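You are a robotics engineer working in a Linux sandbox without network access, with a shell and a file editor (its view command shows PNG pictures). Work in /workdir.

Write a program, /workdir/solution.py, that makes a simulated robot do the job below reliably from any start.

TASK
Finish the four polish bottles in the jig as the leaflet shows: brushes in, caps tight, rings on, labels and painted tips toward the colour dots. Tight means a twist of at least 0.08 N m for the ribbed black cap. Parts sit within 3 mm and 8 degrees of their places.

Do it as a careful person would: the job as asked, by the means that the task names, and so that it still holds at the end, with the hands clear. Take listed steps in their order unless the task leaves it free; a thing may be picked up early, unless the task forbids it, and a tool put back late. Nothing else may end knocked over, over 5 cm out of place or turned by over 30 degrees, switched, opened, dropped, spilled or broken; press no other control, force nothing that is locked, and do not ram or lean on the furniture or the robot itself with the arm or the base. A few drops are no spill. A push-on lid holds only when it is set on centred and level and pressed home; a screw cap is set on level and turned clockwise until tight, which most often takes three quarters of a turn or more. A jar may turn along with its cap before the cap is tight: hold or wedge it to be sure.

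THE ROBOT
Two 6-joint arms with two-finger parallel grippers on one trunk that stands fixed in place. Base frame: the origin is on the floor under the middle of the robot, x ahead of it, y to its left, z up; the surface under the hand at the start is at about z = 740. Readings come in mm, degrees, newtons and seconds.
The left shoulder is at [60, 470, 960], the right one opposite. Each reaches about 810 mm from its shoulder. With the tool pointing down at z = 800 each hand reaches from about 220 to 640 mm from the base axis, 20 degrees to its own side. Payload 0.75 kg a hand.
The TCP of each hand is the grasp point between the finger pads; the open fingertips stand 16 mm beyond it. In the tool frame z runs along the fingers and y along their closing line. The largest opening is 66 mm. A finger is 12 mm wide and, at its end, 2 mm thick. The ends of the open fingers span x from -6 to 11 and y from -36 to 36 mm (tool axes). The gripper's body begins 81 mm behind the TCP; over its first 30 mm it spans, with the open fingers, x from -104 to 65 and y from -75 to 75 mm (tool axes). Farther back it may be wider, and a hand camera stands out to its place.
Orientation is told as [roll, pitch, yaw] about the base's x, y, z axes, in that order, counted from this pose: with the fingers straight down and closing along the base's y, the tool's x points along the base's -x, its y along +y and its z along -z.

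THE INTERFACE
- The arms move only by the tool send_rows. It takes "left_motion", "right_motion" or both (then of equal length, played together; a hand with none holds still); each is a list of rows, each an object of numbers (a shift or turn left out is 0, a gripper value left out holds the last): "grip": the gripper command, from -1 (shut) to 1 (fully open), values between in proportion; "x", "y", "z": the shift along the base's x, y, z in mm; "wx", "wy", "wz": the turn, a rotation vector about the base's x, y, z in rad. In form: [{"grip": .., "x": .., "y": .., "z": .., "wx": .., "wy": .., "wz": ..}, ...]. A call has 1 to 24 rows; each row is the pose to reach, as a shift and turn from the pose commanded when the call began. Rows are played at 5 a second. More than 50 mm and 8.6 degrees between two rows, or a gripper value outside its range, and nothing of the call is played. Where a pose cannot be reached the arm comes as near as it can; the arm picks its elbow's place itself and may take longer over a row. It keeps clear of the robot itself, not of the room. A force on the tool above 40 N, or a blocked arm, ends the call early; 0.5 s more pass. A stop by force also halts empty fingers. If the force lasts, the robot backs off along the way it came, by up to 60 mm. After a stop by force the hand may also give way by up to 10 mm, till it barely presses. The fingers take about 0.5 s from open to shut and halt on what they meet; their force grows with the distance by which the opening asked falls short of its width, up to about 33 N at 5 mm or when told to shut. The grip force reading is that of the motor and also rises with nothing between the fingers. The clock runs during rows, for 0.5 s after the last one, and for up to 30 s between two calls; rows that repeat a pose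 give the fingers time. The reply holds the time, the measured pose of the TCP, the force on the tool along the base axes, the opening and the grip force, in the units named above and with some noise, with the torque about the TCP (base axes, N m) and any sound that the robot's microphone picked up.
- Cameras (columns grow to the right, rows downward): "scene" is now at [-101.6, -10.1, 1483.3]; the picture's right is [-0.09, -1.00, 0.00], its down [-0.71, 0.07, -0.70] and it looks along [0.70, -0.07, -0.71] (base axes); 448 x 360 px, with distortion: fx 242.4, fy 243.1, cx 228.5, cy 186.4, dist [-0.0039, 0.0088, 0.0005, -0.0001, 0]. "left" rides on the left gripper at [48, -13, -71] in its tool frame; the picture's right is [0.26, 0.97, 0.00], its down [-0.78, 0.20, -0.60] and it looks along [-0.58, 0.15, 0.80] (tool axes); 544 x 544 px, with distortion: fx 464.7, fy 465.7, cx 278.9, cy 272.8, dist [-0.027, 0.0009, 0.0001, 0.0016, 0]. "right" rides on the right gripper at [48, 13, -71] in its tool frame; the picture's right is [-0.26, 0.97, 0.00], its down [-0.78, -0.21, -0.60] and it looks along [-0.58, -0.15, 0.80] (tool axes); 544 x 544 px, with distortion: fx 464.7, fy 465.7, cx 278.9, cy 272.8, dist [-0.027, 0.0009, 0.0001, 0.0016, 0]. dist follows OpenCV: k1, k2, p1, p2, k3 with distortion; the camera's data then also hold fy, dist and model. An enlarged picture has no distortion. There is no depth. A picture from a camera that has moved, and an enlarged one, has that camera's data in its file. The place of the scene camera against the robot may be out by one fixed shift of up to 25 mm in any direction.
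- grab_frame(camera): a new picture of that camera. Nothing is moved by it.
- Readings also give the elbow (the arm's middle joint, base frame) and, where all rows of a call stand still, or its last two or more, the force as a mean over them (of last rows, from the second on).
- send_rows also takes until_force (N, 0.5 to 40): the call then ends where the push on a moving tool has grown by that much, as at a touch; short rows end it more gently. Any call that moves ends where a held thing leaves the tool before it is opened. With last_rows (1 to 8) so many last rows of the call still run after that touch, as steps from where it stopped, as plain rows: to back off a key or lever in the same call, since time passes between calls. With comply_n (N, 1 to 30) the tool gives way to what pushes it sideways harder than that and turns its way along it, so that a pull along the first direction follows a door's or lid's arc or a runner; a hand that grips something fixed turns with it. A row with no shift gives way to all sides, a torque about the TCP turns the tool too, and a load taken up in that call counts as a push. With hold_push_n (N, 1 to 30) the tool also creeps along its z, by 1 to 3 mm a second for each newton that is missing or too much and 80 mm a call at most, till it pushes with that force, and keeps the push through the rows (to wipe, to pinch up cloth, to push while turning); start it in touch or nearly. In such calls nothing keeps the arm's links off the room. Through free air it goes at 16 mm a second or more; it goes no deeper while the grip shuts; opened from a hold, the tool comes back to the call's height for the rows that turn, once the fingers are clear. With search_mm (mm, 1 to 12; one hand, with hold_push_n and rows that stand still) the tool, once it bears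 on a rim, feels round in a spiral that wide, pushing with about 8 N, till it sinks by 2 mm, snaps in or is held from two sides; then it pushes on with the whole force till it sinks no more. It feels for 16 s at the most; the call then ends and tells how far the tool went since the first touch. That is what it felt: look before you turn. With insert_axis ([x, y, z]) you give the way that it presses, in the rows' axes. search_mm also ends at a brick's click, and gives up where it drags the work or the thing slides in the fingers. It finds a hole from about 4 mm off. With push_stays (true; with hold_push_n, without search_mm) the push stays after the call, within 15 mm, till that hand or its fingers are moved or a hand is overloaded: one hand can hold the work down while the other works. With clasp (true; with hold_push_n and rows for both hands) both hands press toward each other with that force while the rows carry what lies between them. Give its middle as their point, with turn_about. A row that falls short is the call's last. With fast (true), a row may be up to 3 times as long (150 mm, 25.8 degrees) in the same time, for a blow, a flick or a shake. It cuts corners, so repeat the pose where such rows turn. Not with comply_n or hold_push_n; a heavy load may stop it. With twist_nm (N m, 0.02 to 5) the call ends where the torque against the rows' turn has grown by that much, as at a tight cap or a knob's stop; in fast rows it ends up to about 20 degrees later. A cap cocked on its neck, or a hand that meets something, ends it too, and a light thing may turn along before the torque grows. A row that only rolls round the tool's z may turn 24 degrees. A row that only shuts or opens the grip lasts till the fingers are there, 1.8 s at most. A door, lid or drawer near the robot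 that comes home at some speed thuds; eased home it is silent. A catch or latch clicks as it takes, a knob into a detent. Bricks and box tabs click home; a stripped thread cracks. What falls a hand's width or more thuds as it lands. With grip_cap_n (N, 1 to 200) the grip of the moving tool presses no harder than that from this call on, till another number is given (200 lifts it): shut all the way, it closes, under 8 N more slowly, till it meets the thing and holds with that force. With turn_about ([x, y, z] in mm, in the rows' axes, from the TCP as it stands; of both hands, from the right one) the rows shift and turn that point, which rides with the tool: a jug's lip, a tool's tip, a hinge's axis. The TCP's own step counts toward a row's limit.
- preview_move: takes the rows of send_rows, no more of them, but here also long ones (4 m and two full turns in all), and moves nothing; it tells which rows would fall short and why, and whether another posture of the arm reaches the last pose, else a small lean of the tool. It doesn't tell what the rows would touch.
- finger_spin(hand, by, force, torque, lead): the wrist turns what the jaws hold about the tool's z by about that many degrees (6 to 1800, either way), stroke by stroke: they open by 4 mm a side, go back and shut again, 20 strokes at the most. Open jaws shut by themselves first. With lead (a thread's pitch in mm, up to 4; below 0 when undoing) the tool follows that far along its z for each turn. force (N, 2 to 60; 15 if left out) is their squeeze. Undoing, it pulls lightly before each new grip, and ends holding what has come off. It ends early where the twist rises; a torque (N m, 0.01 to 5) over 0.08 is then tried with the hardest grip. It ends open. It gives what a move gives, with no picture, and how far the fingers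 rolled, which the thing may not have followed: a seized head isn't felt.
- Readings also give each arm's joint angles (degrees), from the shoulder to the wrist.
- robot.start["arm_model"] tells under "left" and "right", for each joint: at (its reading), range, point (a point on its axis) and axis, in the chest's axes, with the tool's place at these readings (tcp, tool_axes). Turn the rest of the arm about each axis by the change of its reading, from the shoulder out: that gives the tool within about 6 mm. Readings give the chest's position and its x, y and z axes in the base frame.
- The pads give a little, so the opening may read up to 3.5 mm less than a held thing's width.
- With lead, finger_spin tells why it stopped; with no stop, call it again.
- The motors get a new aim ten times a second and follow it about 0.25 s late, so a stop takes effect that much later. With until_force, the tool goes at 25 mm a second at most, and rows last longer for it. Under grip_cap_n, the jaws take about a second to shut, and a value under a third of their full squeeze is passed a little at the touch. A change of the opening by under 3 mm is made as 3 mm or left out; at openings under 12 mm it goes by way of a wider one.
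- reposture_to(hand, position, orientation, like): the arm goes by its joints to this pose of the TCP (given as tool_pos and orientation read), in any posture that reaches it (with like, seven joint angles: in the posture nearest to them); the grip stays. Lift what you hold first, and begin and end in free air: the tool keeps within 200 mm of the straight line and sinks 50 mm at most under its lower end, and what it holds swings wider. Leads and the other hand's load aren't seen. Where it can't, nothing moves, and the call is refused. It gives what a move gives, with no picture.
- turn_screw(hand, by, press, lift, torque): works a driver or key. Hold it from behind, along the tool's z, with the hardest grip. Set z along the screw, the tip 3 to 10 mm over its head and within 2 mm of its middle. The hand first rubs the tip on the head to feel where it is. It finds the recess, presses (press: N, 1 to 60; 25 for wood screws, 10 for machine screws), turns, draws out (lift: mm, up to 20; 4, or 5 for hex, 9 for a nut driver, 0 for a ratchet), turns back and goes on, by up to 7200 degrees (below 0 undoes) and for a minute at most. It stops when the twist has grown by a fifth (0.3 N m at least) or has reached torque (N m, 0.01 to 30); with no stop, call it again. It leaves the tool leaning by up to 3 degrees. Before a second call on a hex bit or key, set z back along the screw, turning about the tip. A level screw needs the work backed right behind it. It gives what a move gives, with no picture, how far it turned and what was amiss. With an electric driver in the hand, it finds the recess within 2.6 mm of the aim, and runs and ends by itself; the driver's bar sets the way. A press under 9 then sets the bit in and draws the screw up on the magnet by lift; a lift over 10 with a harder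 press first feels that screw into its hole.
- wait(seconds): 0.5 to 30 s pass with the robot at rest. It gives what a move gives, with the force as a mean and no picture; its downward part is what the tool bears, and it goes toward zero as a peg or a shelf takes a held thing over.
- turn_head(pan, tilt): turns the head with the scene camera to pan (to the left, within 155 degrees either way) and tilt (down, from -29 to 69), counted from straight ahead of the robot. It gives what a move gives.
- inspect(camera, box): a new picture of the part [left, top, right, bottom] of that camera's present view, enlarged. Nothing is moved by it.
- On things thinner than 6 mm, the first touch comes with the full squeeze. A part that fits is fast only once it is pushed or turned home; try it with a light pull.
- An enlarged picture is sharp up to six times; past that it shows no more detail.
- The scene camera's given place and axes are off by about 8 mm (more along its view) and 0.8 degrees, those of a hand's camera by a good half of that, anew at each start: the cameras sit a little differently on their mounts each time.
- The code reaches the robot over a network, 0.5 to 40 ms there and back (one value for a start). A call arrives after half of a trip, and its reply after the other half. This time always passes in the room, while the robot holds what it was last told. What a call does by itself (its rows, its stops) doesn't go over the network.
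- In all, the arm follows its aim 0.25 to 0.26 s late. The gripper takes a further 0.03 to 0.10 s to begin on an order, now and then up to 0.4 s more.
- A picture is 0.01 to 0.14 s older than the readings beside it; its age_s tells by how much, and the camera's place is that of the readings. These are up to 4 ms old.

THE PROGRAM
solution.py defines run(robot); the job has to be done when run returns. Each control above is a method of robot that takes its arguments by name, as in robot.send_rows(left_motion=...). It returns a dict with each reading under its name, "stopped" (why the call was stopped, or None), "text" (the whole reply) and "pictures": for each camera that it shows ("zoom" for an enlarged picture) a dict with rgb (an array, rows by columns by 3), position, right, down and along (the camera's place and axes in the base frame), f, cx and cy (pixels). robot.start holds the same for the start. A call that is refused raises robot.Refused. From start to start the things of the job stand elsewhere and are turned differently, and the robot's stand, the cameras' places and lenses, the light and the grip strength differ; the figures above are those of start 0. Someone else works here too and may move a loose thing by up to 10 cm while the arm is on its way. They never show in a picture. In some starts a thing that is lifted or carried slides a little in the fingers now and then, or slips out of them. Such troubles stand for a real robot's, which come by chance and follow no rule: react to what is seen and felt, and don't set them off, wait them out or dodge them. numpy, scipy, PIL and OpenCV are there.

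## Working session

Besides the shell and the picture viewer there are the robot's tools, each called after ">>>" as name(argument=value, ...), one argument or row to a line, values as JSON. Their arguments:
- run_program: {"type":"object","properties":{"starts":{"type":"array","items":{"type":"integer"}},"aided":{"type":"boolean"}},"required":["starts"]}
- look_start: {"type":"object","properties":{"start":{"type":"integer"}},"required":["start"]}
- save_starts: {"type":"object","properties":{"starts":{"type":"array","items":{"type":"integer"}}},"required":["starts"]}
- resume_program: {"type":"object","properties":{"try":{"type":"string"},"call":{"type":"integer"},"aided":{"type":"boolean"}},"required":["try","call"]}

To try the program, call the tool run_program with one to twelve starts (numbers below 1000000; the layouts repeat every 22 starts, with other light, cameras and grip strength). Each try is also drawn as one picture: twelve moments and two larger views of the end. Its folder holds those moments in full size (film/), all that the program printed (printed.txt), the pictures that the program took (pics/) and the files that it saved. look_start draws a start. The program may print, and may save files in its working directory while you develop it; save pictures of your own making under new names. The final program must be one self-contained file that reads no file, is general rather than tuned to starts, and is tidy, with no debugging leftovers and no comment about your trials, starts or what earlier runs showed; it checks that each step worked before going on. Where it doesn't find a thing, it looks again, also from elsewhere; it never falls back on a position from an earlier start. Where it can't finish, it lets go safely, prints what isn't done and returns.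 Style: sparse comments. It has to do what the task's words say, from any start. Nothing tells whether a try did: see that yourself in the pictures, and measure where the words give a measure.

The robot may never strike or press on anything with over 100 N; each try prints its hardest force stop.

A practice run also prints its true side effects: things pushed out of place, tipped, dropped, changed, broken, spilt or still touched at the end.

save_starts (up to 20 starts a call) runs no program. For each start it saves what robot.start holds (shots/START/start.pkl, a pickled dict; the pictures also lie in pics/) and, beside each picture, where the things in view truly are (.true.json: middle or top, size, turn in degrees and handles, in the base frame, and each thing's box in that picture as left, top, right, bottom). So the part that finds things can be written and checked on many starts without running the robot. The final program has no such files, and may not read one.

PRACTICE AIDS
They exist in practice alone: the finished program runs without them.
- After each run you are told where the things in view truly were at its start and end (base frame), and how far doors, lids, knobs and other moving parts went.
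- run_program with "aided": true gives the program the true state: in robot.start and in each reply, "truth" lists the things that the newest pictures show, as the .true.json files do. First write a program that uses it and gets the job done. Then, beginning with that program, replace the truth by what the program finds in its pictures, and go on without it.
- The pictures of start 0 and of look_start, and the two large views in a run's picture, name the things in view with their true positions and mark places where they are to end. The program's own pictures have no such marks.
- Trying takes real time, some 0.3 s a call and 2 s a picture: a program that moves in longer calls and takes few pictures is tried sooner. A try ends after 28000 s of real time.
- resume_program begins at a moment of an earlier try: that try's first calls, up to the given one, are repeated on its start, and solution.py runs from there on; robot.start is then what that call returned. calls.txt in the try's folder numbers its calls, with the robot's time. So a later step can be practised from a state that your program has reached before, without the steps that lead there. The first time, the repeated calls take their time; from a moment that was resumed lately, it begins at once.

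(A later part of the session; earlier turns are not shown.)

>>> run_program(
  starts=[100,101,102,103,104,105,106,107],
  aided=true,
)

```text
start 100: the program ran to its end; ended at 2169 s after 1419 calls; force stops 0; side effects: none; picture: runs/041_start100/film.png
truly, at the start (base frame, mm): capping jig middle [552.0, 1.0, 752.0], turned 83.0 degrees; square pink bottle middle [609.0, 272.0, 772.0], turned -90.0 degrees; pink swatch ring middle [542.0, 348.0, 753.0], turned -90.0 degrees; square teal bottle middle [599.0, 192.0, 754.0], turned 112.0 degrees; teal swatch ring middle [674.0, 360.0, 753.0], turned -99.0 degrees; square purple bottle middle [619.0, 423.0, 754.0], turned -116.0 degrees; bottle brush middle [609.0, -209.0, 778.0], turned -90.0 degrees; purple swatch ring middle [476.0, 348.0, 753.0], turned -90.0 degrees; square orange bottle middle [675.0, 259.0, 772.0], turned -25.0 degrees; bottle brush middle [675.0, -209.0, 778.0], turned -90.0 degrees; orange swatch ring middle [608.0, 348.0, 753.0], turned -90.0 degrees; ribbed black cap middle [477.0, -281.0, 766.0], turned -90.0 degrees; ribbed black cap middle [432.0, -308.0, 755.0], turned -145.0 degrees; ribbed black cap middle [549.0, -334.0, 750.0], turned -94.0 degrees; ribbed black cap middle [527.0, -257.0, 758.0], turned 134.0 degrees; bottle board middle [576.0, 310.0, 744.0], turned -90.0 degrees
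truly, at the end (base frame, mm): capping jig middle [328.0, 2.0, 752.0], turned 79.0 degrees; square pink bottle middle [304.0, -104.0, 773.0], turned 79.0 degrees; pink swatch ring middle [313.0, -105.0, 790.0], turned 80.0 degrees; square teal bottle middle [318.0, -34.0, 773.0], turned 79.0 degrees; teal swatch ring middle [328.0, -37.0, 790.0], turned 79.0 degrees; square purple bottle middle [331.0, 38.0, 773.0], turned 79.0 degrees; purple swatch ring middle [341.0, 37.0, 790.0], turned 79.0 degrees; square orange bottle middle [345.0, 109.0, 773.0], turned 79.0 degrees; orange swatch ring middle [356.0, 107.0, 790.0], turned 79.0 degrees; ribbed black cap middle [318.0, -34.0, 803.0], turned -47.0 degrees; ribbed black cap middle [304.0, -104.0, 803.0], turned -11.0 degrees; ribbed black cap middle [331.0, 38.0, 803.0], turned -101.0 degrees; ribbed black cap middle [345.0, 109.0, 803.0], turned -118.0 degrees; black powder jar middle [446.0, -490.0, 761.0], turned -90.0 degrees; purple powder jar middle [446.0, -555.0, 761.0], turned -90.0 degrees; yellow powder jar middle [511.0, -490.0, 761.0], turned -90.0 degrees
All four bottles are finished.

start 101: the program ran to its end; ended at 2044 s after 1313 calls; force stops 0; side effects: none; picture: runs/041_start101/film.png
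truly, at the start (base frame, mm): capping jig middle [524.0, 127.0, 752.0], turned -9.0 degrees; square pink bottle middle [584.0, 202.0, 754.0], turned 125.0 degrees; pink swatch ring middle [542.0, 348.0, 753.0], turned -90.0 degrees; square teal bottle middle [538.0, 288.0, 772.0], turned 167.0 degrees; bottle brush middle [543.0, -209.0, 778.0], turned -90.0 degrees; teal swatch ring middle [717.0, 377.0, 751.0], turned 170.0 degrees; square purple bottle middle [682.0, 202.0, 754.0], turned -84.0 degrees; bottle brush middle [609.0, -209.0, 778.0], turned -90.0 degrees; purple swatch ring middle [645.0, 363.0, 753.0], turned -40.0 degrees; square orange bottle middle [499.0, 219.0, 768.0], turned 140.0 degrees; bottle brush middle [675.0, -209.0, 778.0], turned -90.0 degrees; orange swatch ring middle [569.0, 396.0, 750.0], turned -89.0 degrees; ribbed black cap middle [477.0, -79.0, 750.0], turned 69.0 degrees; ribbed black cap middle [523.0, -243.0, 758.0], turned 173.0 degrees; ribbed black cap middle [509.0, -295.0, 758.0], turned 45.0 degrees; ribbed black cap middle [675.0, -281.0, 766.0], turned -90.0 degrees
truly, at the end (base frame, mm): capping jig middle [347.0, -24.0, 752.0], turned 70.0 degrees; square pink bottle middle [305.0, -125.0, 773.0], turned 69.0 degrees; pink swatch ring middle [315.0, -129.0, 790.0], turned 68.0 degrees; square teal bottle middle [331.0, -57.0, 773.0], turned 69.0 degrees; teal swatch ring middle [342.0, -60.0, 790.0], turned 70.0 degrees; square purple bottle middle [356.0, 11.0, 773.0], turned 70.0 degrees; purple swatch ring middle [366.0, 7.0, 790.0], turned 70.0 degrees; square orange bottle middle [382.0, 78.0, 773.0], turned 69.0 degrees; orange swatch ring middle [392.0, 75.0, 790.0], turned 70.0 degrees; ribbed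 black cap middle [356.0, 11.0, 803.0], turned 145.0 degrees; ribbed black cap middle [331.0, -57.0, 803.0], turned -51.0 degrees; ribbed black cap middle [305.0, -125.0, 803.0], turned -36.0 degrees; ribbed black cap middle [382.0, 78.0, 803.0], turned -39.0 degrees; black powder jar middle [446.0, -490.0, 761.0], turned -90.0 degrees; purple powder jar middle [446.0, -555.0, 761.0], turned -90.0 degrees; yellow powder jar middle [511.0, -490.0, 761.0], turned -90.0 degrees
All four bottles are finished.

start 102: the program ran to its end; ended at 2110 s after 1377 calls; force stops 0; side effects: none; picture: runs/041_start102/film.png
truly, at the start (base frame, mm): capping jig middle [528.0, -9.0, 752.0], turned 99.0 degrees; square pink bottle middle [609.0, 272.0, 772.0], turned -90.0 degrees; bottle brush middle [477.0, -209.0, 778.0], turned -90.0 degrees; pink swatch ring middle [542.0, 348.0, 753.0], turned -90.0 degrees; square teal bottle middle [582.0, 197.0, 754.0], turned -173.0 degrees; bottle brush middle [543.0, -209.0, 778.0], turned -90.0 degrees; teal swatch ring middle [674.0, 348.0, 753.0], turned -90.0 degrees; square purple bottle middle [706.0, 198.0, 754.0], turned 117.0 degrees; bottle brush middle [609.0, -209.0, 778.0], turned -90.0 degrees; purple swatch ring middle [476.0, 348.0, 753.0], turned -90.0 degrees; square orange bottle middle [523.0, 283.0, 772.0], turned -179.0 degrees; bottle brush middle [675.0, -209.0, 778.0], turned -90.0 degrees; orange swatch ring middle [608.0, 348.0, 753.0], turned -90.0 degrees; ribbed black cap middle [473.0, -330.0, 754.0], turned -16.0 degrees; ribbed black cap middle [524.0, -274.0, 758.0], turned 37.0 degrees; ribbed black cap middle [609.0, -281.0, 766.0], turned -90.0 degrees
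truly, at the end (base frame, mm): capping jig middle [326.0, -5.0, 752.0], turned 97.0 degrees; square pink bottle middle [337.0, -112.0, 773.0], turned 97.0 degrees; pink swatch ring middle [348.0, -110.0, 790.0], turned 98.0 degrees; square teal bottle middle [327.0, -41.0, 773.0], turned 97.0 degrees; teal swatch ring middle [337.0, -39.0, 790.0], turned 97.0 degrees; square purple bottle middle [319.0, 31.0, 773.0], turned 97.0 degrees; purple swatch ring middle [331.0, 31.0, 790.0], turned 97.0 degrees; square orange bottle middle [311.0, 102.0, 773.0], turned 97.0 degrees; orange swatch ring middle [321.0, 103.0, 790.0], turned 97.0 degrees; ribbed black cap middle [337.0, -112.0, 803.0], turned -159.0 degrees; ribbed black cap middle [327.0, -41.0, 803.0], turned -49.0 degrees; ribbed black cap middle [319.0, 31.0, 803.0], turned -53.0 degrees; ribbed black cap middle [311.0, 102.0, 803.0], turned -86.0 degrees; black powder jar middle [446.0, -490.0, 761.0], turned -90.0 degrees; purple powder jar middle [446.0, -555.0, 761.0], turned -90.0 degrees; yellow powder jar middle [511.0, -490.0, 761.0], turned -90.0 degrees
All four bottles are finished.

start 103: the program ran to its end; ended at 2352 s after 1482 calls; force stops 0; side effects: none; picture: runs/041_start103/film.png
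truly, at the start (base frame, mm): capping jig middle [532.0, 67.0, 752.0], turned 42.0 degrees; square pink bottle middle [649.0, 202.0, 754.0], turned -71.0 degrees; pink swatch ring middle [542.0, 348.0, 753.0], turned -90.0 degrees; square teal bottle middle [493.0, 257.0, 772.0], turned -142.0 degrees; teal swatch ring middle [668.0, 397.0, 748.0], turned 177.0 degrees; square purple bottle middle [703.0, 288.0, 772.0], turned -120.0 degrees; purple swatch ring middle [477.0, 343.0, 753.0], turned 26.0 degrees; square orange bottle middle [563.0, 263.0, 772.0], turned 79.0 degrees; orange swatch ring middle [625.0, 326.0, 753.0], turned -17.0 degrees; ribbed black cap middle [434.0, -180.0, 756.0], turned 140.0 degrees; ribbed black cap middle [550.0, -302.0, 758.0], turned 94.0 degrees; ribbed black cap middle [501.0, -279.0, 758.0], turned 46.0 degrees; purple powder jar middle [446.0, -555.0, 761.0], turned -90.0 degrees; stepped side middle [539.0, -619.0, 801.0], turned -90.0 degrees; stepped side middle [539.0, -671.0, 801.0], turned -90.0 degrees; beige powder jar middle [511.0, -555.0, 761.0], turned -90.0 degrees
truly, at the end (base frame, mm): capping jig middle [337.0, -21.0, 752.0], turned 65.0 degrees; square pink bottle middle [287.0, -117.0, 773.0], turned 65.0 degrees; pink swatch ring middle [297.0, -122.0, 790.0], turned 65.0 degrees; square teal bottle middle [319.0, -52.0, 773.0], turned 63.0 degrees; teal swatch ring middle [329.0, -58.0, 790.0], turned 64.0 degrees; square purple bottle middle [349.0, 14.0, 773.0], turned 65.0 degrees; purple swatch ring middle [359.0, 10.0, 790.0], turned 64.0 degrees; square orange bottle middle [380.0, 79.0, 773.0], turned 65.0 degrees; orange swatch ring middle [390.0, 75.0, 790.0], turned 65.0 degrees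; ribbed black cap middle [287.0, -117.0, 803.0], turned 19.0 degrees; ribbed black cap middle [380.0, 79.0, 803.0], turned -71.0 degrees; ribbed black cap middle [319.0, -52.0, 803.0], turned -11.0 degrees; ribbed black cap middle [349.0, 14.0, 803.0], turned -91.0 degrees; black powder jar middle [446.0, -490.0, 761.0], turned -90.0 degrees; purple powder jar middle [446.0, -555.0, 761.0], turned -90.0 degrees; yellow powder jar middle [511.0, -490.0, 761.0], turned -90.0 degrees
All four bottles are finished.

start 104: the program ran to its end; ended at 2012 s after 1316 calls; force stops 0; side effects: none; picture: runs/041_start104/film.png
truly, at the start (base frame, mm): capping jig middle [547.0, -53.0, 752.0], turned -168.0 degrees; square pink bottle middle [606.0, 262.0, 772.0], turned -65.0 degrees; pink swatch ring middle [542.0, 348.0, 753.0], turned -90.0 degrees; square teal bottle middle [496.0, 250.0, 772.0], turned -130.0 degrees; teal swatch ring middle [723.0, 341.0, 748.0], turned 55.0 degrees; square purple bottle middle [675.0, 272.0, 772.0], turned -90.0 degrees; bottle brush middle [609.0, -209.0, 778.0], turned -90.0 degrees; purple swatch ring middle [476.0, 348.0, 753.0], turned -90.0 degrees; square orange bottle middle [543.0, 272.0, 772.0], turned -90.0 degrees; bottle brush middle [675.0, -209.0, 778.0], turned -90.0 degrees; orange swatch ring middle [628.0, 363.0, 753.0], turned -39.0 degrees; ribbed black cap middle [418.0, -286.0, 750.0], turned 171.0 degrees; ribbed black cap middle [523.0, -376.0, 750.0], turned 90.0 degrees; ribbed black cap middle [469.0, -368.0, 750.0], turned 73.0 degrees; ribbed black cap middle [675.0, -281.0, 766.0], turned -90.0 degrees; bottle board middle [576.0, 310.0, 744.0], turned -90.0 degrees
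truly, at the end (base frame, mm): capping jig middle [351.0, -35.0, 752.0], turned -123.0 degrees; square pink bottle middle [413.0, 54.0, 773.0], turned -121.0 degrees; pink swatch ring middle [405.0, 60.0, 790.0], turned -123.0 degrees; square teal bottle middle [373.0, -6.0, 773.0], turned -123.0 degrees; teal swatch ring middle [364.0, -1.0, 790.0], turned -123.0 degrees; square purple bottle middle [334.0, -67.0, 773.0], turned -123.0 degrees; purple swatch ring middle [325.0, -62.0, 790.0], turned -123.0 degrees; square orange bottle middle [294.0, -126.0, 773.0], turned -123.0 degrees; orange swatch ring middle [285.0, -121.0, 790.0], turned -122.0 degrees; ribbed black cap middle [413.0, 54.0, 803.0], turned -61.0 degrees; ribbed black cap middle [334.0, -67.0, 803.0], turned -121.0 degrees; ribbed black cap middle [373.0, -6.0, 803.0], turned 37.0 degrees; ribbed black cap middle [294.0, -126.0, 803.0], turned 147.0 degrees; black powder jar middle [446.0, -490.0, 761.0], turned -90.0 degrees; purple powder jar middle [446.0, -555.0, 761.0], turned -90.0 degrees; yellow powder jar middle [511.0, -490.0, 761.0], turned -90.0 degrees
All four bottles are finished.

start 105: the program ran to its end; ended at 2235 s after 1387 calls; force stops 0; side effects: none; picture: runs/041_start105/film.png
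truly, at the start (base frame, mm): capping jig middle [567.0, 20.0, 752.0], turned 147.0 degrees; square pink bottle middle [670.0, 274.0, 772.0], turned -5.0 degrees; pink swatch ring middle [590.0, 391.0, 751.0], turned -93.0 degrees; square teal bottle middle [610.0, 263.0, 772.0], turned -131.0 degrees; bottle brush middle [543.0, -209.0, 778.0], turned -90.0 degrees; teal swatch ring middle [707.0, 363.0, 756.0], turned -80.0 degrees; square purple bottle middle [561.0, 199.0, 754.0], turned -174.0 degrees; bottle brush middle [609.0, -209.0, 778.0], turned -90.0 degrees; purple swatch ring middle [525.0, 323.0, 753.0], turned 109.0 degrees; square orange bottle middle [502.0, 241.0, 772.0], turned -173.0 degrees; bottle brush middle [675.0, -209.0, 778.0], turned -90.0 degrees; orange swatch ring middle [608.0, 348.0, 753.0], turned -90.0 degrees; ribbed black cap middle [458.0, -292.0, 758.0], turned 135.0 degrees; ribbed black cap middle [508.0, -178.0, 758.0], turned -66.0 degrees; ribbed black cap middle [609.0, -281.0, 766.0], turned -90.0 degrees; ribbed black cap middle [675.0, -281.0, 766.0], turned -90.0 degrees
truly, at the end (base frame, mm): capping jig middle [346.0, 28.0, 752.0], turned 113.0 degrees; square pink bottle middle [385.0, -74.0, 773.0], turned 113.0 degrees; pink swatch ring middle [394.0, -70.0, 790.0], turned 112.0 degrees; square teal bottle middle [357.0, -7.0, 773.0], turned 113.0 degrees; teal swatch ring middle [367.0, -4.0, 790.0], turned 113.0 degrees; square purple bottle middle [329.0, 60.0, 773.0], turned 113.0 degrees; purple swatch ring middle [339.0, 65.0, 790.0], turned 112.0 degrees; square orange bottle middle [301.0, 127.0, 773.0], turned 113.0 degrees; orange swatch ring middle [311.0, 132.0, 790.0], turned 113.0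 degrees; ribbed black cap middle [385.0, -74.0, 803.0], turned 131.0 degrees; ribbed black cap middle [357.0, -7.0, 803.0], turned -39.0 degrees; ribbed black cap middle [329.0, 60.0, 803.0], turned -47.0 degrees; ribbed black cap middle [301.0, 127.0, 803.0], turned -89.0 degrees; black powder jar middle [446.0, -490.0, 761.0], turned -90.0 degrees; purple powder jar middle [446.0, -555.0, 761.0], turned -90.0 degrees; yellow powder jar middle [511.0, -490.0, 761.0], turned -90.0 degrees
All four bottles are finished.

start 106: the program ran to its end; ended at 2148 s after 1348 calls; force stops 0; side effects: none; picture: runs/041_start106/film.png
truly, at the start (base frame, mm): capping jig middle [593.0, 189.0, 752.0], turned 2.0 degrees; square pink bottle middle [630.0, 441.0, 768.0], turned 135.0 degrees; pink swatch ring middle [551.0, 429.0, 750.0], turned 93.0 degrees; square teal bottle middle [608.0, 334.0, 772.0], turned -121.0 degrees; teal swatch ring middle [659.0, 356.0, 753.0], turned 3.0 degrees; square purple bottle middle [734.0, 281.0, 772.0], turned -21.0 degrees; purple swatch ring middle [530.0, 382.0, 753.0], turned -87.0 degrees; square orange bottle middle [625.0, 277.0, 772.0], turned 97.0 degrees; orange swatch ring middle [530.0, 329.0, 753.0], turned -65.0 degrees; ribbed black cap middle [518.0, -121.0, 757.0], turned 118.0 degrees; ribbed black cap middle [564.0, -251.0, 758.0], turned 156.0 degrees; ribbed black cap middle [465.0, -244.0, 750.0], turned -159.0 degrees; ribbed black cap middle [551.0, -194.0, 758.0], turned 104.0 degrees; purple powder jar middle [496.0, -505.0, 761.0], turned -90.0 degrees; silver glitter pot middle [501.0, -715.0, 753.0], turned -90.0 degrees; black powder jar middle [496.0, -440.0, 761.0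], turned -90.0 degrees
truly, at the end (base frame, mm): capping jig middle [327.0, 13.0, 752.0], turned 86.0 degrees; square pink bottle middle [317.0, -94.0, 773.0], turned 87.0 degrees; pink swatch ring middle [328.0, -93.0, 790.0], turned 91.0 degrees; square teal bottle middle [322.0, -22.0, 773.0], turned 86.0 degrees; teal swatch ring middle [332.0, -22.0, 790.0], turned 87.0 degrees; square purple bottle middle [326.0, 49.0, 773.0], turned 86.0 degrees; purple swatch ring middle [336.0, 47.0, 790.0], turned 86.0 degrees; square orange bottle middle [330.0, 122.0, 773.0], turned 87.0 degrees; orange swatch ring middle [340.0, 122.0, 790.0], turned 86.0 degrees; ribbed black cap middle [317.0, -94.0, 803.0], turned -49.0 degrees; ribbed black cap middle [326.0, 49.0, 803.0], turned -28.0 degrees; ribbed black cap middle [322.0, -22.0, 803.0], turned 55.0 degrees; ribbed black cap middle [330.0, 122.0, 803.0], turned -38.0 degrees; black powder jar middle [496.0, -440.0, 761.0], turned -90.0 degrees; purple powder jar middle [496.0, -505.0, 761.0], turned -90.0 degrees; yellow powder jar middle [561.0, -440.0, 761.0], turned -90.0 degrees
All four bottles are finished.

start 107: the program ran to its end; ended at 2058 s after 1322 calls; force stops 0; side effects: none; picture: runs/041_start107/film.png
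truly, at the start (base frame, mm): capping jig middle [541.0, 1.0, 752.0], turned 71.0 degrees; square pink bottle middle [598.0, 199.0, 754.0], turned 97.0 degrees; bottle brush middle [477.0, -209.0, 778.0], turned -90.0 degrees; pink swatch ring middle [545.0, 367.0, 753.0], turned -152.0 degrees; square teal bottle middle [626.0, 445.0, 754.0], turned -11.0 degrees; bottle brush middle [543.0, -209.0, 778.0], turned -90.0 degrees; teal swatch ring middle [674.0, 348.0, 753.0], turned -90.0 degrees; square purple bottle middle [675.0, 272.0, 772.0], turned -90.0 degrees; bottle brush middle [609.0, -209.0, 778.0], turned -90.0 degrees; purple swatch ring middle [476.0, 348.0, 753.0], turned -90.0 degrees; square orange bottle middle [543.0, 272.0, 772.0], turned -90.0 degrees; bottle brush middle [675.0, -209.0, 778.0], turned -90.0 degrees; orange swatch ring middle [604.0, 331.0, 753.0], turned -180.0 degrees; ribbed black cap middle [499.0, -306.0, 758.0], turned 36.0 degrees; ribbed black cap middle [477.0, -176.0, 758.0], turned 16.0 degrees; ribbed black cap middle [550.0, -265.0, 758.0], turned 60.0 degrees
truly, at the end (base frame, mm): capping jig middle [320.0, 14.0, 752.0], turned 102.0 degrees; square pink bottle middle [341.0, -91.0, 773.0], turned 102.0 degrees; pink swatch ring middle [352.0, -88.0, 790.0], turned 103.0 degrees; square teal bottle middle [325.0, -21.0, 773.0], turned 102.0 degrees; teal swatch ring middle [336.0, -19.0, 790.0], turned 102.0 degrees; square purple bottle middle [311.0, 49.0, 773.0], turned 102.0 degrees; purple swatch ring middle [321.0, 50.0, 790.0], turned 104.0 degrees; square orange bottle middle [294.0, 119.0, 773.0], turned 102.0 degrees; orange swatch ring middle [305.0, 122.0, 790.0], turned 102.0 degrees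; ribbed black cap middle [325.0, -21.0, 803.0], turned 157.0 degrees; ribbed black cap middle [311.0, 49.0, 803.0], turned -46.0 degrees; ribbed black cap middle [294.0, 119.0, 803.0], turned -38.0 degrees; ribbed black cap middle [341.0, -91.0, 803.0], turned 59.0 degrees; black powder jar middle [446.0, -490.0, 761.0], turned -90.0 degrees; purple powder jar middle [446.0, -555.0, 761.0], turned -90.0 degrees; yellow powder jar middle [511.0, -490.0, 761.0], turned -90.0 degrees
All four bottles are finished.
```

```bash
cd /workdir && ls && ./sm 041 | head -150
```

```text
build.py
dev
layouts.txt
lg
ln
m1.png
m2.png
mont.py
pics
runs
shots
sm
solution.py
src
start0
vw
## 041_start100 picks 26 pulls 2 rocks 4/14 twists 0.26/108 0.20/106 0.23/107 0.26/107  heights 38.5 31.6 38.3 31.0 36.4 32.0 38.9 32.2 
[111 219s v33] == secure [] real 105
[289 521s v56] TROUBLE advance ['bottle', 2] the bottle has moved
[1035 1580s v116] TROUBLE advance ['cap', 3] the cap has moved
[1317 1996s v137] TROUBLE advance ['ring', 1] the ring does not sit right
[1413 2155s v153] twirl 
[1419 2169s v155] END real 1290 cpu 77
## 041_start101 picks 21 pulls 4 rocks 3/6 twists 0.23/106 0.18/108 0.25/107 0.20/107  heights 38.5 31.1 38.2 30.9 35.4 31.8 38.0 32.5 
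[133 236s v39] sight_load 0.85 n82 [-1.9 -0.2 17.6 -0.3 0. 0.1] SLID 
[1192 1831s v125] sight_load 0.79 n73 [-1.1 0.8 -0.2 -2.6 7.8 2.5] SLID 
[1287 2001s v138] sight_load 0.77 n77 [-0.7 -0.1 -1.8 0.1 8.4 5.9] SLID 
[1313 2044s v141] END real 1230 cpu 75
## 041_start102 picks 22 pulls 4 rocks 4/9 twists 0.38/107 0.32/107 0.33/106 0.39/107  heights 38.3 31.3 38.5 30.9 37.8 31.7 38.1 32.3 
[141 254s v41] == secure [] real 124
[305 542s v62] sight_load 0.82 n110 [ 0.9 -0. -3.9 -1.2 -10.6 -1.6] SLID 
[452 769s v81] sight_load 0.71 n36 [-1.3 -0.6 5.4 0.1 1. -0. ] SLID 
[1377 2110s v137] END real 1250 cpu 70
## 041_start103 picks 22 pulls 5 rocks 7/15 twists 0.25/122 0.22/114 0.23/25 0.18/106  heights 39.1 31.4 38.3 32.0 38.1 30.2 30.8 37.7 31.7 
[154 287s v42] == secure [] real 139
[227 439s v52] TROUBLE advance ['bottle', 1] the bottle is not where it was seen
[1046 1665s v117] stopped: stopped in row 1 (left hand): the held thing left the tool; the commanded pose is now the measured one
[1046 1665s v117] TROUBLE advance ['cap', 2] the left arm was stopped: stopped in row 1 (left hand): the held thing left the tool; the commanded pose 
[1371 2166s v141] TROUBLE advance ['ring', 1] the ring does not sit right
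[1478 2341s v156] twirl 
[1482 2352s v157] END real 1403 cpu 84
## 041_start104 picks 20 pulls 3 rocks 4/10 twists 0.21/107 0.19/106 0.28/107 0.12/59 0.18/82  heights 38.3 31.5 38.3 31.1 38.2 31.1 38.3 36.9 36.5 31.3 
[369 665s v71] stopped: stopped in row 5 (right hand): the held thing left the tool; the commanded pose is now the measured one
[369 665s v71] TROUBLE advance ['brush', 3] the brush has slipped out
[395 709s v82] sight_load 0.78 n78 [ 0.7 -0.1 -2.2 0.3 -0.1 0.6] scene
[1008 1532s v110] TROUBLE advance ['cap', 3] the cap is not tight
[1142 1710s v121] TROUBLE advance ['ring', 0] the ring does not sit right
[1161 1752s v127] sight_load 0.80 n43 [ 0.1 0.1 -0.5 0.4 7.9 -0.2] SLID 
[1312 2004s v142] twirl 
[1316 2012s v143] END real 1235 cpu 74
## 041_start105 picks 20 pulls 2 rocks 6/12 twists 0.23/107 0.23/107 0.21/106 0.20/108  heights 38.9 31.8 38.6 31.5 38.2 31.8 38.3 32.3 
[357 652s v67] sight_load 0.74 n36 [-1.6 -0.5 5.4 -0.7 0.2 -0. ] SLID 
[625 1073s v88] sight_load 0.92 n46 [-4.4 -0.2 -1.7 -1.4 0.5 2.9] SLID 
[1191 1872s v113] TROUBLE advance ['ring', 1] the ring has moved
[1201 1894s v117] TROUBLE advance ['ring', 1] the ring is not where it was seen
[1285 2038s v136] TROUBLE advance ['ring', 1] no way to grasp the ring
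[1293 2057s v140] TROUBLE advance ['ring', 1] no way to grasp the ring
[1387 2235s v162] END real 1329 cpu 86
## 041_start106 picks 19 pulls 5 rocks 4/11 twists 0.31/107 0.33/107 0.32/107 0.30/107  heights 38.8 31.8 38.6 31.1 37.1 32.1 37.9 31.7 
[172 298s v49] == secure [] real 151
[1348 2148s v143] END real 1288 cpu 76
## 041_start107 picks 23 pulls 2 rocks 3/9 twists 0.30/106 0.32/108 0.30/106 0.33/117  heights 38.2 31.0 37.8 31.2 37.4 31.4 37.2 31.6 
[83 171s v34] == secure [] real 89
[205 400s v49] sight_load 0.75 n108 [-0.1 0.8 4. 2.5 6.5 0.3] SLID 
[1322 2058s v131] END real 1223 cpu 68
```

>>> run_program(
  starts=[108,109,110,111,112,113,114,115],
  aided=true,
)

```text
start 108: the program ran to its end; ended at 1953 s after 1271 calls; force stops 0; side effects: none; picture: runs/042_start108/film.png
truly, at the start (base frame, mm): capping jig middle [544.0, 99.0, 752.0], turned -39.0 degrees; square pink bottle middle [669.0, 300.0, 772.0], turned -144.0 degrees; pink swatch ring middle [539.0, 378.0, 753.0], turned -101.0 degrees; square teal bottle middle [477.0, 272.0, 772.0], turned -90.0 degrees; teal swatch ring middle [656.0, 371.0, 753.0], turned 4.0 degrees; square purple bottle middle [731.0, 253.0, 765.0], turned 91.0 degrees; bottle brush middle [609.0, -209.0, 778.0], turned -90.0 degrees; purple swatch ring middle [478.0, 327.0, 753.0], turned 175.0 degrees; square orange bottle middle [543.0, 272.0, 772.0], turned -90.0 degrees; bottle brush middle [675.0, -209.0, 778.0], turned -90.0 degrees; orange swatch ring middle [608.0, 374.0, 753.0], turned -6.0 degrees; ribbed black cap middle [453.0, -243.0, 758.0], turned 22.0 degrees; ribbed black cap middle [483.0, -179.0, 758.0], turned -67.0 degrees; ribbed black cap middle [526.0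, -262.0, 758.0], turned 148.0 degrees; bottle board middle [576.0, 310.0, 744.0], turned -90.0 degrees; brush board middle [576.0, -245.0, 765.0], turned -90.0 degrees
truly, at the end (base frame, mm): capping jig middle [333.0, 22.0, 752.0], turned -63.0 degrees; square pink bottle middle [287.0, 120.0, 773.0], turned -63.0 degrees; pink swatch ring middle [277.0, 117.0, 790.0], turned -63.0 degrees; square teal bottle middle [319.0, 56.0, 773.0], turned -63.0 degrees; teal swatch ring middle [310.0, 50.0, 790.0], turned -63.0 degrees; square purple bottle middle [352.0, -8.0, 773.0], turned -65.0 degrees; purple swatch ring middle [342.0, -12.0, 790.0], turned -63.0 degrees; square orange bottle middle [385.0, -73.0, 773.0], turned -63.0 degrees; orange swatch ring middle [376.0, -79.0, 790.0], turned -62.0 degrees; ribbed black cap middle [287.0, 120.0, 803.0], turned -121.0 degrees; ribbed black cap middle [319.0, 56.0, 803.0], turned -82.0 degrees; ribbed black cap middle [385.0, -73.0, 803.0], turned 132.0 degrees; ribbed black cap middle [352.0, -8.0, 803.0], turned -33.0 degrees; black powder jar middle [446.0, -490.0, 761.0], turned -90.0 degrees; purple powder jar middle [446.0, -555.0, 761.0], turned -90.0 degrees; yellow powder jar middle [511.0, -490.0, 761.0], turned -90.0 degrees
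All four bottles are finished.

start 109: the program ran to its end; ended at 2060 s after 1321 calls; force stops 0; side effects: none; picture: runs/042_start109/film.png
truly, at the start (base frame, mm): capping jig middle [578.0, 59.0, 752.0], turned 82.0 degrees; square pink bottle middle [574.0, 284.0, 772.0], turned -4.0 degrees; bottle brush middle [477.0, -209.0, 778.0], turned -90.0 degrees; pink swatch ring middle [542.0, 348.0, 753.0], turned -90.0 degrees; square teal bottle middle [477.0, 272.0, 772.0], turned -90.0 degrees; teal swatch ring middle [692.0, 364.0, 753.0], turned 14.0 degrees; square purple bottle middle [633.0, 257.0, 772.0], turned 114.0 degrees; bottle brush middle [609.0, -209.0, 778.0], turned -90.0 degrees; purple swatch ring middle [476.0, 348.0, 753.0], turned -90.0 degrees; square orange bottle middle [525.0, 242.0, 772.0], turned -164.0 degrees; bottle brush middle [675.0, -209.0, 778.0], turned -90.0 degrees; orange swatch ring middle [642.0, 352.0, 753.0], turned -178.0 degrees; ribbed black cap middle [515.0, -338.0, 750.0], turned -46.0 degrees; ribbed black cap middle [419.0, -209.0, 750.0], turned -176.0 degrees; ribbed black cap middle [412.0, -263.0, 750.0], turned -156.0 degrees; ribbed black cap middle [551.0, -157.0, 750.0], turned 80.0 degrees
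truly, at the end (base frame, mm): capping jig middle [361.0, 10.0, 752.0], turned 105.0 degrees; square pink bottle middle [387.0, -95.0, 773.0], turned 105.0 degrees; pink swatch ring middle [397.0, -92.0, 790.0], turned 104.0 degrees; square teal bottle middle [368.0, -24.0, 773.0], turned 105.0 degrees; teal swatch ring middle [379.0, -22.0, 790.0], turned 105.0 degrees; square purple bottle middle [348.0, 44.0, 773.0], turned 105.0 degrees; purple swatch ring middle [359.0, 47.0, 790.0], turned 105.0 degrees; square orange bottle middle [330.0, 113.0, 773.0], turned 105.0 degrees; orange swatch ring middle [339.0, 116.0, 790.0], turned 109.0 degrees; ribbed black cap middle [348.0, 44.0, 803.0], turned -176.0 degrees; ribbed black cap middle [368.0, -24.0, 803.0], turned 64.0 degrees; ribbed black cap middle [387.0, -95.0, 803.0], turned 68.0 degrees; ribbed black cap middle [330.0, 113.0, 803.0], turned -38.0 degrees; black powder jar middle [446.0, -490.0, 761.0], turned -90.0 degrees; purple powder jar middle [446.0, -555.0, 761.0], turned -90.0 degrees; yellow powder jar middle [511.0, -490.0, 761.0], turned -90.0 degrees
All four bottles are finished.

start 110: the program ran to its end; ended at 2006 s after 1341 calls; force stops 0; side effects: none; picture: runs/042_start110/film.png
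truly, at the start (base frame, mm): capping jig middle [527.0, 71.0, 752.0], turned -37.0 degrees; square pink bottle middle [625.0, 238.0, 772.0], turned 152.0 degrees; pink swatch ring middle [542.0, 348.0, 753.0], turned -90.0 degrees; square teal bottle middle [477.0, 272.0, 772.0], turned -90.0 degrees; bottle brush middle [543.0, -209.0, 778.0], turned -90.0 degrees; teal swatch ring middle [713.0, 373.0, 753.0], turned -60.0 degrees; square purple bottle middle [702.0, 277.0, 772.0], turned 101.0 degrees; bottle brush middle [609.0, -209.0, 778.0], turned -90.0 degrees; purple swatch ring middle [476.0, 348.0, 753.0], turned -90.0 degrees; square orange bottle middle [623.0, 296.0, 772.0], turned 150.0 degrees; bottle brush middle [675.0, -209.0, 778.0], turned -90.0 degrees; orange swatch ring middle [538.0, 293.0, 753.0], turned -14.0 degrees; ribbed black cap middle [396.0, -312.0, 750.0], turned -11.0 degrees; ribbed black cap middle [530.0, -243.0, 758.0], turned 138.0 degrees; ribbed black cap middle [432.0, -276.0, 755.0], turned 119.0 degrees; ribbed black cap middle [446.0, -242.0, 758.0], turned -25.0 degrees
truly, at the end (base frame, mm): capping jig middle [329.0, 19.0, 752.0], turned -74.0 degrees; square pink bottle middle [301.0, 123.0, 773.0], turned -74.0 degrees; pink swatch ring middle [291.0, 119.0, 790.0], turned -74.0 degrees; square teal bottle middle [321.0, 55.0, 773.0], turned -74.0 degrees; teal swatch ring middle [311.0, 53.0, 790.0], turned -74.0 degrees; square purple bottle middle [341.0, -15.0, 773.0], turned -74.0 degrees; purple swatch ring middle [331.0, -18.0, 790.0], turned -73.0 degrees; square orange bottle middle [362.0, -83.0, 773.0], turned -74.0 degrees; orange swatch ring middle [351.0, -86.0, 790.0], turned -74.0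 degrees; ribbed black cap middle [301.0, 123.0, 803.0], turned 122.0 degrees; ribbed black cap middle [341.0, -15.0, 803.0], turned -28.0 degrees; ribbed black cap middle [362.0, -83.0, 803.0], turned 93.0 degrees; ribbed black cap middle [321.0, 55.0, 803.0], turned -44.0 degrees; black powder jar middle [446.0, -490.0, 761.0], turned -90.0 degrees; purple powder jar middle [446.0, -555.0, 761.0], turned -90.0 degrees; yellow powder jar middle [511.0, -490.0, 761.0], turned -90.0 degrees
All four bottles are finished.

start 111: the program ran to its end; ended at 2133 s after 1408 calls; force stops 0; side effects: none; picture: runs/042_start111/film.png
truly, at the start (base frame, mm): capping jig middle [538.0, 131.0, 752.0], turned 13.0 degrees; square pink bottle middle [609.0, 272.0, 772.0], turned -90.0 degrees; bottle brush middle [477.0, -209.0, 778.0], turned -90.0 degrees; pink swatch ring middle [542.0, 348.0, 753.0], turned -90.0 degrees; square teal bottle middle [477.0, 272.0, 772.0], turned -90.0 degrees; bottle brush middle [543.0, -209.0, 778.0], turned -90.0 degrees; teal swatch ring middle [686.0, 369.0, 753.0], turned 0.0 degrees; square purple bottle middle [669.0, 243.0, 772.0], turned -24.0 degrees; bottle brush middle [609.0, -209.0, 778.0], turned -90.0 degrees; purple swatch ring middle [476.0, 348.0, 753.0], turned -90.0 degrees; square orange bottle middle [543.0, 272.0, 772.0], turned -90.0 degrees; bottle brush middle [675.0, -209.0, 778.0], turned -90.0 degrees; orange swatch ring middle [608.0, 348.0, 753.0], turned -90.0 degrees; ribbed black cap middle [496.0, -156.0, 754.0], turned 46.0 degrees; ribbed black cap middle [427.0, -161.0, 750.0], turned 153.0 degrees; ribbed black cap middle [459.0, -339.0, 750.0], turned -56.0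 degrees
truly, at the end (base frame, mm): capping jig middle [332.0, -3.0, 752.0], turned 86.0 degrees; square pink bottle middle [321.0, -110.0, 773.0], turned 86.0 degrees; pink swatch ring middle [331.0, -110.0, 790.0], turned 89.0 degrees; square teal bottle middle [326.0, -39.0, 773.0], turned 86.0 degrees; teal swatch ring middle [337.0, -39.0, 790.0], turned 87.0 degrees; square purple bottle middle [331.0, 33.0, 773.0], turned 86.0 degrees; purple swatch ring middle [342.0, 34.0, 790.0], turned 89.0 degrees; square orange bottle middle [337.0, 105.0, 773.0], turned 86.0 degrees; orange swatch ring middle [349.0, 105.0, 790.0], turned 86.0 degrees; ribbed black cap middle [337.0, 105.0, 803.0], turned -64.0 degrees; ribbed black cap middle [331.0, 33.0, 803.0], turned 25.0 degrees; ribbed black cap middle [321.0, -110.0, 803.0], turned -176.0 degrees; ribbed black cap middle [326.0, -39.0, 803.0], turned -34.0 degrees; black powder jar middle [446.0, -490.0, 761.0], turned -90.0 degrees; purple powder jar middle [446.0, -555.0, 761.0], turned -90.0 degrees; yellow powder jar middle [511.0, -490.0, 761.0], turned -90.0 degrees
All four bottles are finished.

start 112: the program ran to its end; ended at 2174 s after 1395 calls; force stops 0; side effects: none; picture: runs/042_start112/film.png
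truly, at the start (base frame, mm): capping jig middle [552.0, -5.0, 752.0], turned 156.0 degrees; square pink bottle middle [614.0, 304.0, 772.0], turned -18.0 degrees; bottle brush middle [472.0, -197.0, 778.0], turned -90.0 degrees; pink swatch ring middle [673.0, 313.0, 753.0], turned 88.0 degrees; square teal bottle middle [477.0, 272.0, 772.0], turned -90.0 degrees; bottle brush middle [538.0, -197.0, 778.0], turned -90.0 degrees; teal swatch ring middle [708.0, 381.0, 754.0], turned -9.0 degrees; square purple bottle middle [557.0, 323.0, 772.0], turned -68.0 degrees; bottle brush middle [604.0, -196.0, 778.0], turned -90.0 degrees; purple swatch ring middle [620.0, 365.0, 753.0], turned -82.0 degrees; square orange bottle middle [552.0, 241.0, 772.0], turned 4.0 degrees; bottle brush middle [670.0, -196.0, 778.0], turned -90.0 degrees; orange swatch ring middle [538.0, 385.0, 754.0], turned -14.0 degrees; ribbed black cap middle [491.0, -252.0, 758.0], turned 108.0 degrees; ribbed black cap middle [539.0, -269.0, 766.0], turned -90.0 degrees; ribbed black cap middle [493.0, -395.0, 750.0], turned -85.0 degrees
truly, at the end (base frame, mm): capping jig middle [366.0, 33.0, 752.0], turned 114.0 degrees; square pink bottle middle [407.0, -67.0, 773.0], turned 114.0 degrees; pink swatch ring middle [417.0, -63.0, 790.0], turned 114.0 degrees; square teal bottle middle [378.0, -2.0, 773.0], turned 114.0 degrees; teal swatch ring middle [387.0, 2.0, 790.0], turned 114.0 degrees; square purple bottle middle [348.0, 64.0, 773.0], turned 114.0 degrees; purple swatch ring middle [358.0, 68.0, 790.0], turned 115.0 degrees; square orange bottle middle [319.0, 130.0, 773.0], turned 114.0 degrees; orange swatch ring middle [329.0, 134.0, 790.0], turned 114.0 degrees; ribbed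 black cap middle [348.0, 64.0, 803.0], turned -81.0 degrees; ribbed black cap middle [319.0, 130.0, 803.0], turned -110.0 degrees; ribbed black cap middle [378.0, -2.0, 803.0], turned 114.0 degrees; ribbed black cap middle [407.0, -67.0, 803.0], turned 123.0 degrees; black powder jar middle [446.0, -490.0, 761.0], turned -90.0 degrees; purple powder jar middle [446.0, -555.0, 761.0], turned -90.0 degrees; yellow powder jar middle [511.0, -490.0, 761.0], turned -90.0 degrees
All four bottles are finished.

start 113: the program ran to its end; ended at 2051 s after 1348 calls; force stops 0; side effects: none; picture: runs/042_start113/film.png
truly, at the start (base frame, mm): capping jig middle [566.0, 30.0, 752.0], turned -90.0 degrees; square pink bottle middle [526.0, 223.0, 769.0], turned -46.0 degrees; pink swatch ring middle [551.0, 301.0, 753.0], turned -105.0 degrees; square teal bottle middle [476.0, 293.0, 772.0], turned 149.0 degrees; bottle brush middle [543.0, -209.0, 778.0], turned -90.0 degrees; teal swatch ring middle [674.0, 348.0, 753.0], turned -90.0 degrees; square purple bottle middle [630.0, 297.0, 772.0], turned -136.0 degrees; bottle brush middle [609.0, -209.0, 778.0], turned -90.0 degrees; purple swatch ring middle [477.0, 364.0, 753.0], turned -95.0 degrees; square orange bottle middle [648.0, 203.0, 754.0], turned -142.0 degrees; bottle brush middle [675.0, -209.0, 778.0], turned -90.0 degrees; orange swatch ring middle [575.0, 400.0, 747.0], turned -176.0 degrees; ribbed black cap middle [544.0, -291.0, 758.0], turned -129.0 degrees; ribbed black cap middle [398.0, -200.0, 750.0], turned -2.0 degrees; ribbed black cap middle [483.0, -264.0, 758.0], turned 65.0 degrees; ribbed black cap middle [675.0, -281.0, 766.0], turned -90.0 degrees
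truly, at the end (base frame, mm): capping jig middle [364.0, 2.0, 752.0], turned -74.0 degrees; square pink bottle middle [338.0, 106.0, 773.0], turned -74.0 degrees; pink swatch ring middle [328.0, 104.0, 790.0], turned -75.0 degrees; square teal bottle middle [357.0, 38.0, 773.0], turned -74.0 degrees; teal swatch ring middle [347.0, 35.0, 790.0], turned -74.0 degrees; square purple bottle middle [376.0, -32.0, 773.0], turned -74.0 degrees; purple swatch ring middle [366.0, -33.0, 790.0], turned -79.0 degrees; square orange bottle middle [395.0, -102.0, 773.0], turned -74.0 degrees; orange swatch ring middle [385.0, -106.0, 790.0], turned -77.0 degrees; ribbed black cap middle [376.0, -32.0, 803.0], turned -19.0 degrees; ribbed black cap middle [338.0, 106.0, 803.0], turned 157.0 degrees; ribbed black cap middle [357.0, 38.0, 803.0], turned -75.0 degrees; ribbed black cap middle [395.0, -102.0, 803.0], turned 163.0 degrees; black powder jar middle [446.0, -490.0, 761.0], turned -90.0 degrees; purple powder jar middle [446.0, -555.0, 761.0], turned -90.0 degrees; yellow powder jar middle [511.0, -490.0, 761.0], turned -90.0 degrees
All four bottles are finished.

start 114: the program crashed; ended at 369 s after 195 calls; force stops 0; side effects: none; picture: runs/042_start114/film.png
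truly, at the start (base frame, mm): capping jig middle [544.0, -64.0, 752.0], turned -171.0 degrees; square pink bottle middle [485.0, 290.0, 772.0], turned -171.0 degrees; bottle brush middle [477.0, -209.0, 778.0], turned -90.0 degrees; pink swatch ring middle [487.0, 231.0, 753.0], turned -11.0 degrees; square teal bottle middle [577.0, 419.0, 754.0], turned -106.0 degrees; bottle brush middle [543.0, -209.0, 778.0], turned -90.0 degrees; teal swatch ring middle [593.0, 310.0, 753.0], turned 27.0 degrees; square purple bottle middle [529.0, 308.0, 772.0], turned -92.0 degrees; bottle brush middle [609.0, -209.0, 778.0], turned -90.0 degrees; purple swatch ring middle [476.0, 348.0, 753.0], turned -90.0 degrees; square orange bottle middle [624.0, 220.0, 768.0], turned 142.0 degrees; bottle brush middle [675.0, -209.0, 778.0], turned -90.0 degrees; orange swatch ring middle [690.0, 277.0, 753.0], turned -25.0 degrees; ribbed black cap middle [495.0, -252.0, 758.0], turned 85.0 degrees; ribbed black cap middle [398.0, -272.0, 750.0], turned -23.0 degrees; ribbed black cap middle [555.0, -324.0, 755.0], turned -59.0 degrees
truly, at the end (base frame, mm): capping jig middle [344.0, 18.0, 752.0], turned 103.0 degrees; square pink bottle middle [367.0, -88.0, 773.0], turned 103.0 degrees; pink swatch ring middle [487.0, 231.0, 753.0], turned -11.0 degrees; square teal bottle middle [577.0, 419.0, 754.0], turned -106.0 degrees; teal swatch ring middle [593.0, 310.0, 753.0], turned 27.0 degrees; square purple bottle middle [529.0, 308.0, 772.0], turned -92.0 degrees; purple swatch ring middle [476.0, 348.0, 753.0], turned -90.0 degrees; square orange bottle middle [624.0, 220.0, 768.0], turned 142.0 degrees; orange swatch ring middle [690.0, 277.0, 753.0], turned -25.0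 degrees; ribbed black cap middle [495.0, -252.0, 758.0], turned 85.0 degrees; ribbed black cap middle [398.0, -272.0, 750.0], turned -23.0 degrees; ribbed black cap middle [302.0, -213.0, 750.0], turned 18.0 degrees; ribbed black cap middle [675.0, -281.0, 766.0], turned -90.0 degrees; bottle board middle [576.0, 310.0, 744.0], turned -90.0 degrees; black powder jar middle [446.0, -490.0, 761.0], turned -90.0 degrees; purple powder jar middle [446.0, -555.0, 761.0], turned -90.0 degrees
Traceback (most recent call last):
  File "solution.py", line 2522, in run
    _run(robot); say('END real %.0f cpu %.0f' % (time.time() - _t0, time.process_time())); dump()
    ~~~~^^^^^^^
  File "solution.py", line 2378, in run
    job.work()
    ~~~~~~~~^^
  File "solution.py", line 2363, in work
    if not self.attempt(self.advance, kind, slot):
           ~~~~~~~~~~~~^^^^^^^^^^^^^^^^^^^^^^^^^^
  File "solution.py", line 2506, in attempt
    try: r = _attempt(self, action, *a)
             ~~~~~~~~^^^^^^^^^^^^^^^^^^
  File "solution.py", line 2340, in attempt
    action(*arguments)
    ~~~~~~^^^^^^^^^^^^
  File "solution.py", line 2302, in advance
    self.grasp(part, move)
    ~~~~~~~~~~^^^^^^^^^^^^
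  File "solution.py", line 2452, in g
    r = f(self, *a, **k)
  File "solution.py", line 1942, in grasp
    self.go(arm, arm.joints(stand_off))
    ~~~~~~~^^^^^^^^^^^^^^^^^^^^^^^^^^^^
  File "solution.py", line 1542, in go
    self.travel(arm, q, hold)
    ~~~~~~~~~~~^^^^^^^^^^^^^^
  File "solution.py", line 1537, in travel
    if not arm.follow(arm.sweep(*route(arm, q, self.riders(arm), groups)), hold=hold):
                                 ~~~~~^^^^^^^^^^^^^^^^^^^^^^^^^^^^^^^^^^
  File "solution.py", line 1220, in route
    legs = [np.linspace(a, b, int(np.abs(b - a).max() / 2) + 2) for a, b in zip(corners, corners[1:])]
                              ~~~^^^^^^^^^^^^^^^^^^^^^^^^^
ValueError: cannot convert float NaN to integer

start 115: the program ran to its end; ended at 2036 s after 1293 calls; force stops 0; side effects: none; picture: runs/042_start115/film.png
truly, at the start (base frame, mm): capping jig middle [530.0, 61.0, 752.0], turned 42.0 degrees; square pink bottle middle [493.0, 342.0, 772.0], turned 163.0 degrees; pink swatch ring middle [585.0, 376.0, 753.0], turned -38.0 degrees; square teal bottle middle [514.0, 421.0, 754.0], turned -81.0 degrees; bottle brush middle [543.0, -209.0, 778.0], turned -90.0 degrees; teal swatch ring middle [680.0, 329.0, 753.0], turned 56.0 degrees; square purple bottle middle [485.0, 261.0, 772.0], turned -42.0 degrees; bottle brush middle [609.0, -209.0, 778.0], turned -90.0 degrees; purple swatch ring middle [641.0, 402.0, 747.0], turned -176.0 degrees; square orange bottle middle [553.0, 294.0, 772.0], turned 67.0 degrees; bottle brush middle [675.0, -209.0, 778.0], turned -90.0 degrees; orange swatch ring middle [556.0, 223.0, 749.0], turned -62.0 degrees; ribbed black cap middle [444.0, -129.0, 750.0], turned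 -49.0 degrees; ribbed black cap middle [518.0, -258.0, 758.0], turned 133.0 degrees; ribbed black cap middle [498.0, -304.0, 758.0], turned 132.0 degrees; ribbed black cap middle [675.0, -281.0, 766.0], turned -90.0 degrees
truly, at the end (base frame, mm): capping jig middle [346.0, -6.0, 752.0], turned 72.0 degrees; square pink bottle middle [311.0, -109.0, 773.0], turned 72.0 degrees; pink swatch ring middle [322.0, -112.0, 790.0], turned 72.0 degrees; square teal bottle middle [332.0, -39.0, 773.0], turned 72.0 degrees; teal swatch ring middle [342.0, -43.0, 790.0], turned 72.0 degrees; square purple bottle middle [354.0, 29.0, 773.0], turned 72.0 degrees; purple swatch ring middle [365.0, 25.0, 790.0], turned 71.0 degrees; square orange bottle middle [377.0, 97.0, 773.0], turned 72.0 degrees; orange swatch ring middle [386.0, 94.0, 790.0], turned 72.0 degrees; ribbed black cap middle [354.0, 29.0, 803.0], turned 163.0 degrees; ribbed black cap middle [332.0, -39.0, 803.0], turned -17.0 degrees; ribbed black cap middle [311.0, -109.0, 803.0], turned -43.0 degrees; ribbed black cap middle [377.0, 97.0, 803.0], turned -36.0 degrees; black powder jar middle [446.0, -490.0, 761.0], turned -90.0 degrees; purple powder jar middle [446.0, -555.0, 761.0], turned -90.0 degrees; yellow powder jar middle [511.0, -490.0, 761.0], turned -90.0 degrees
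All four bottles are finished.
```

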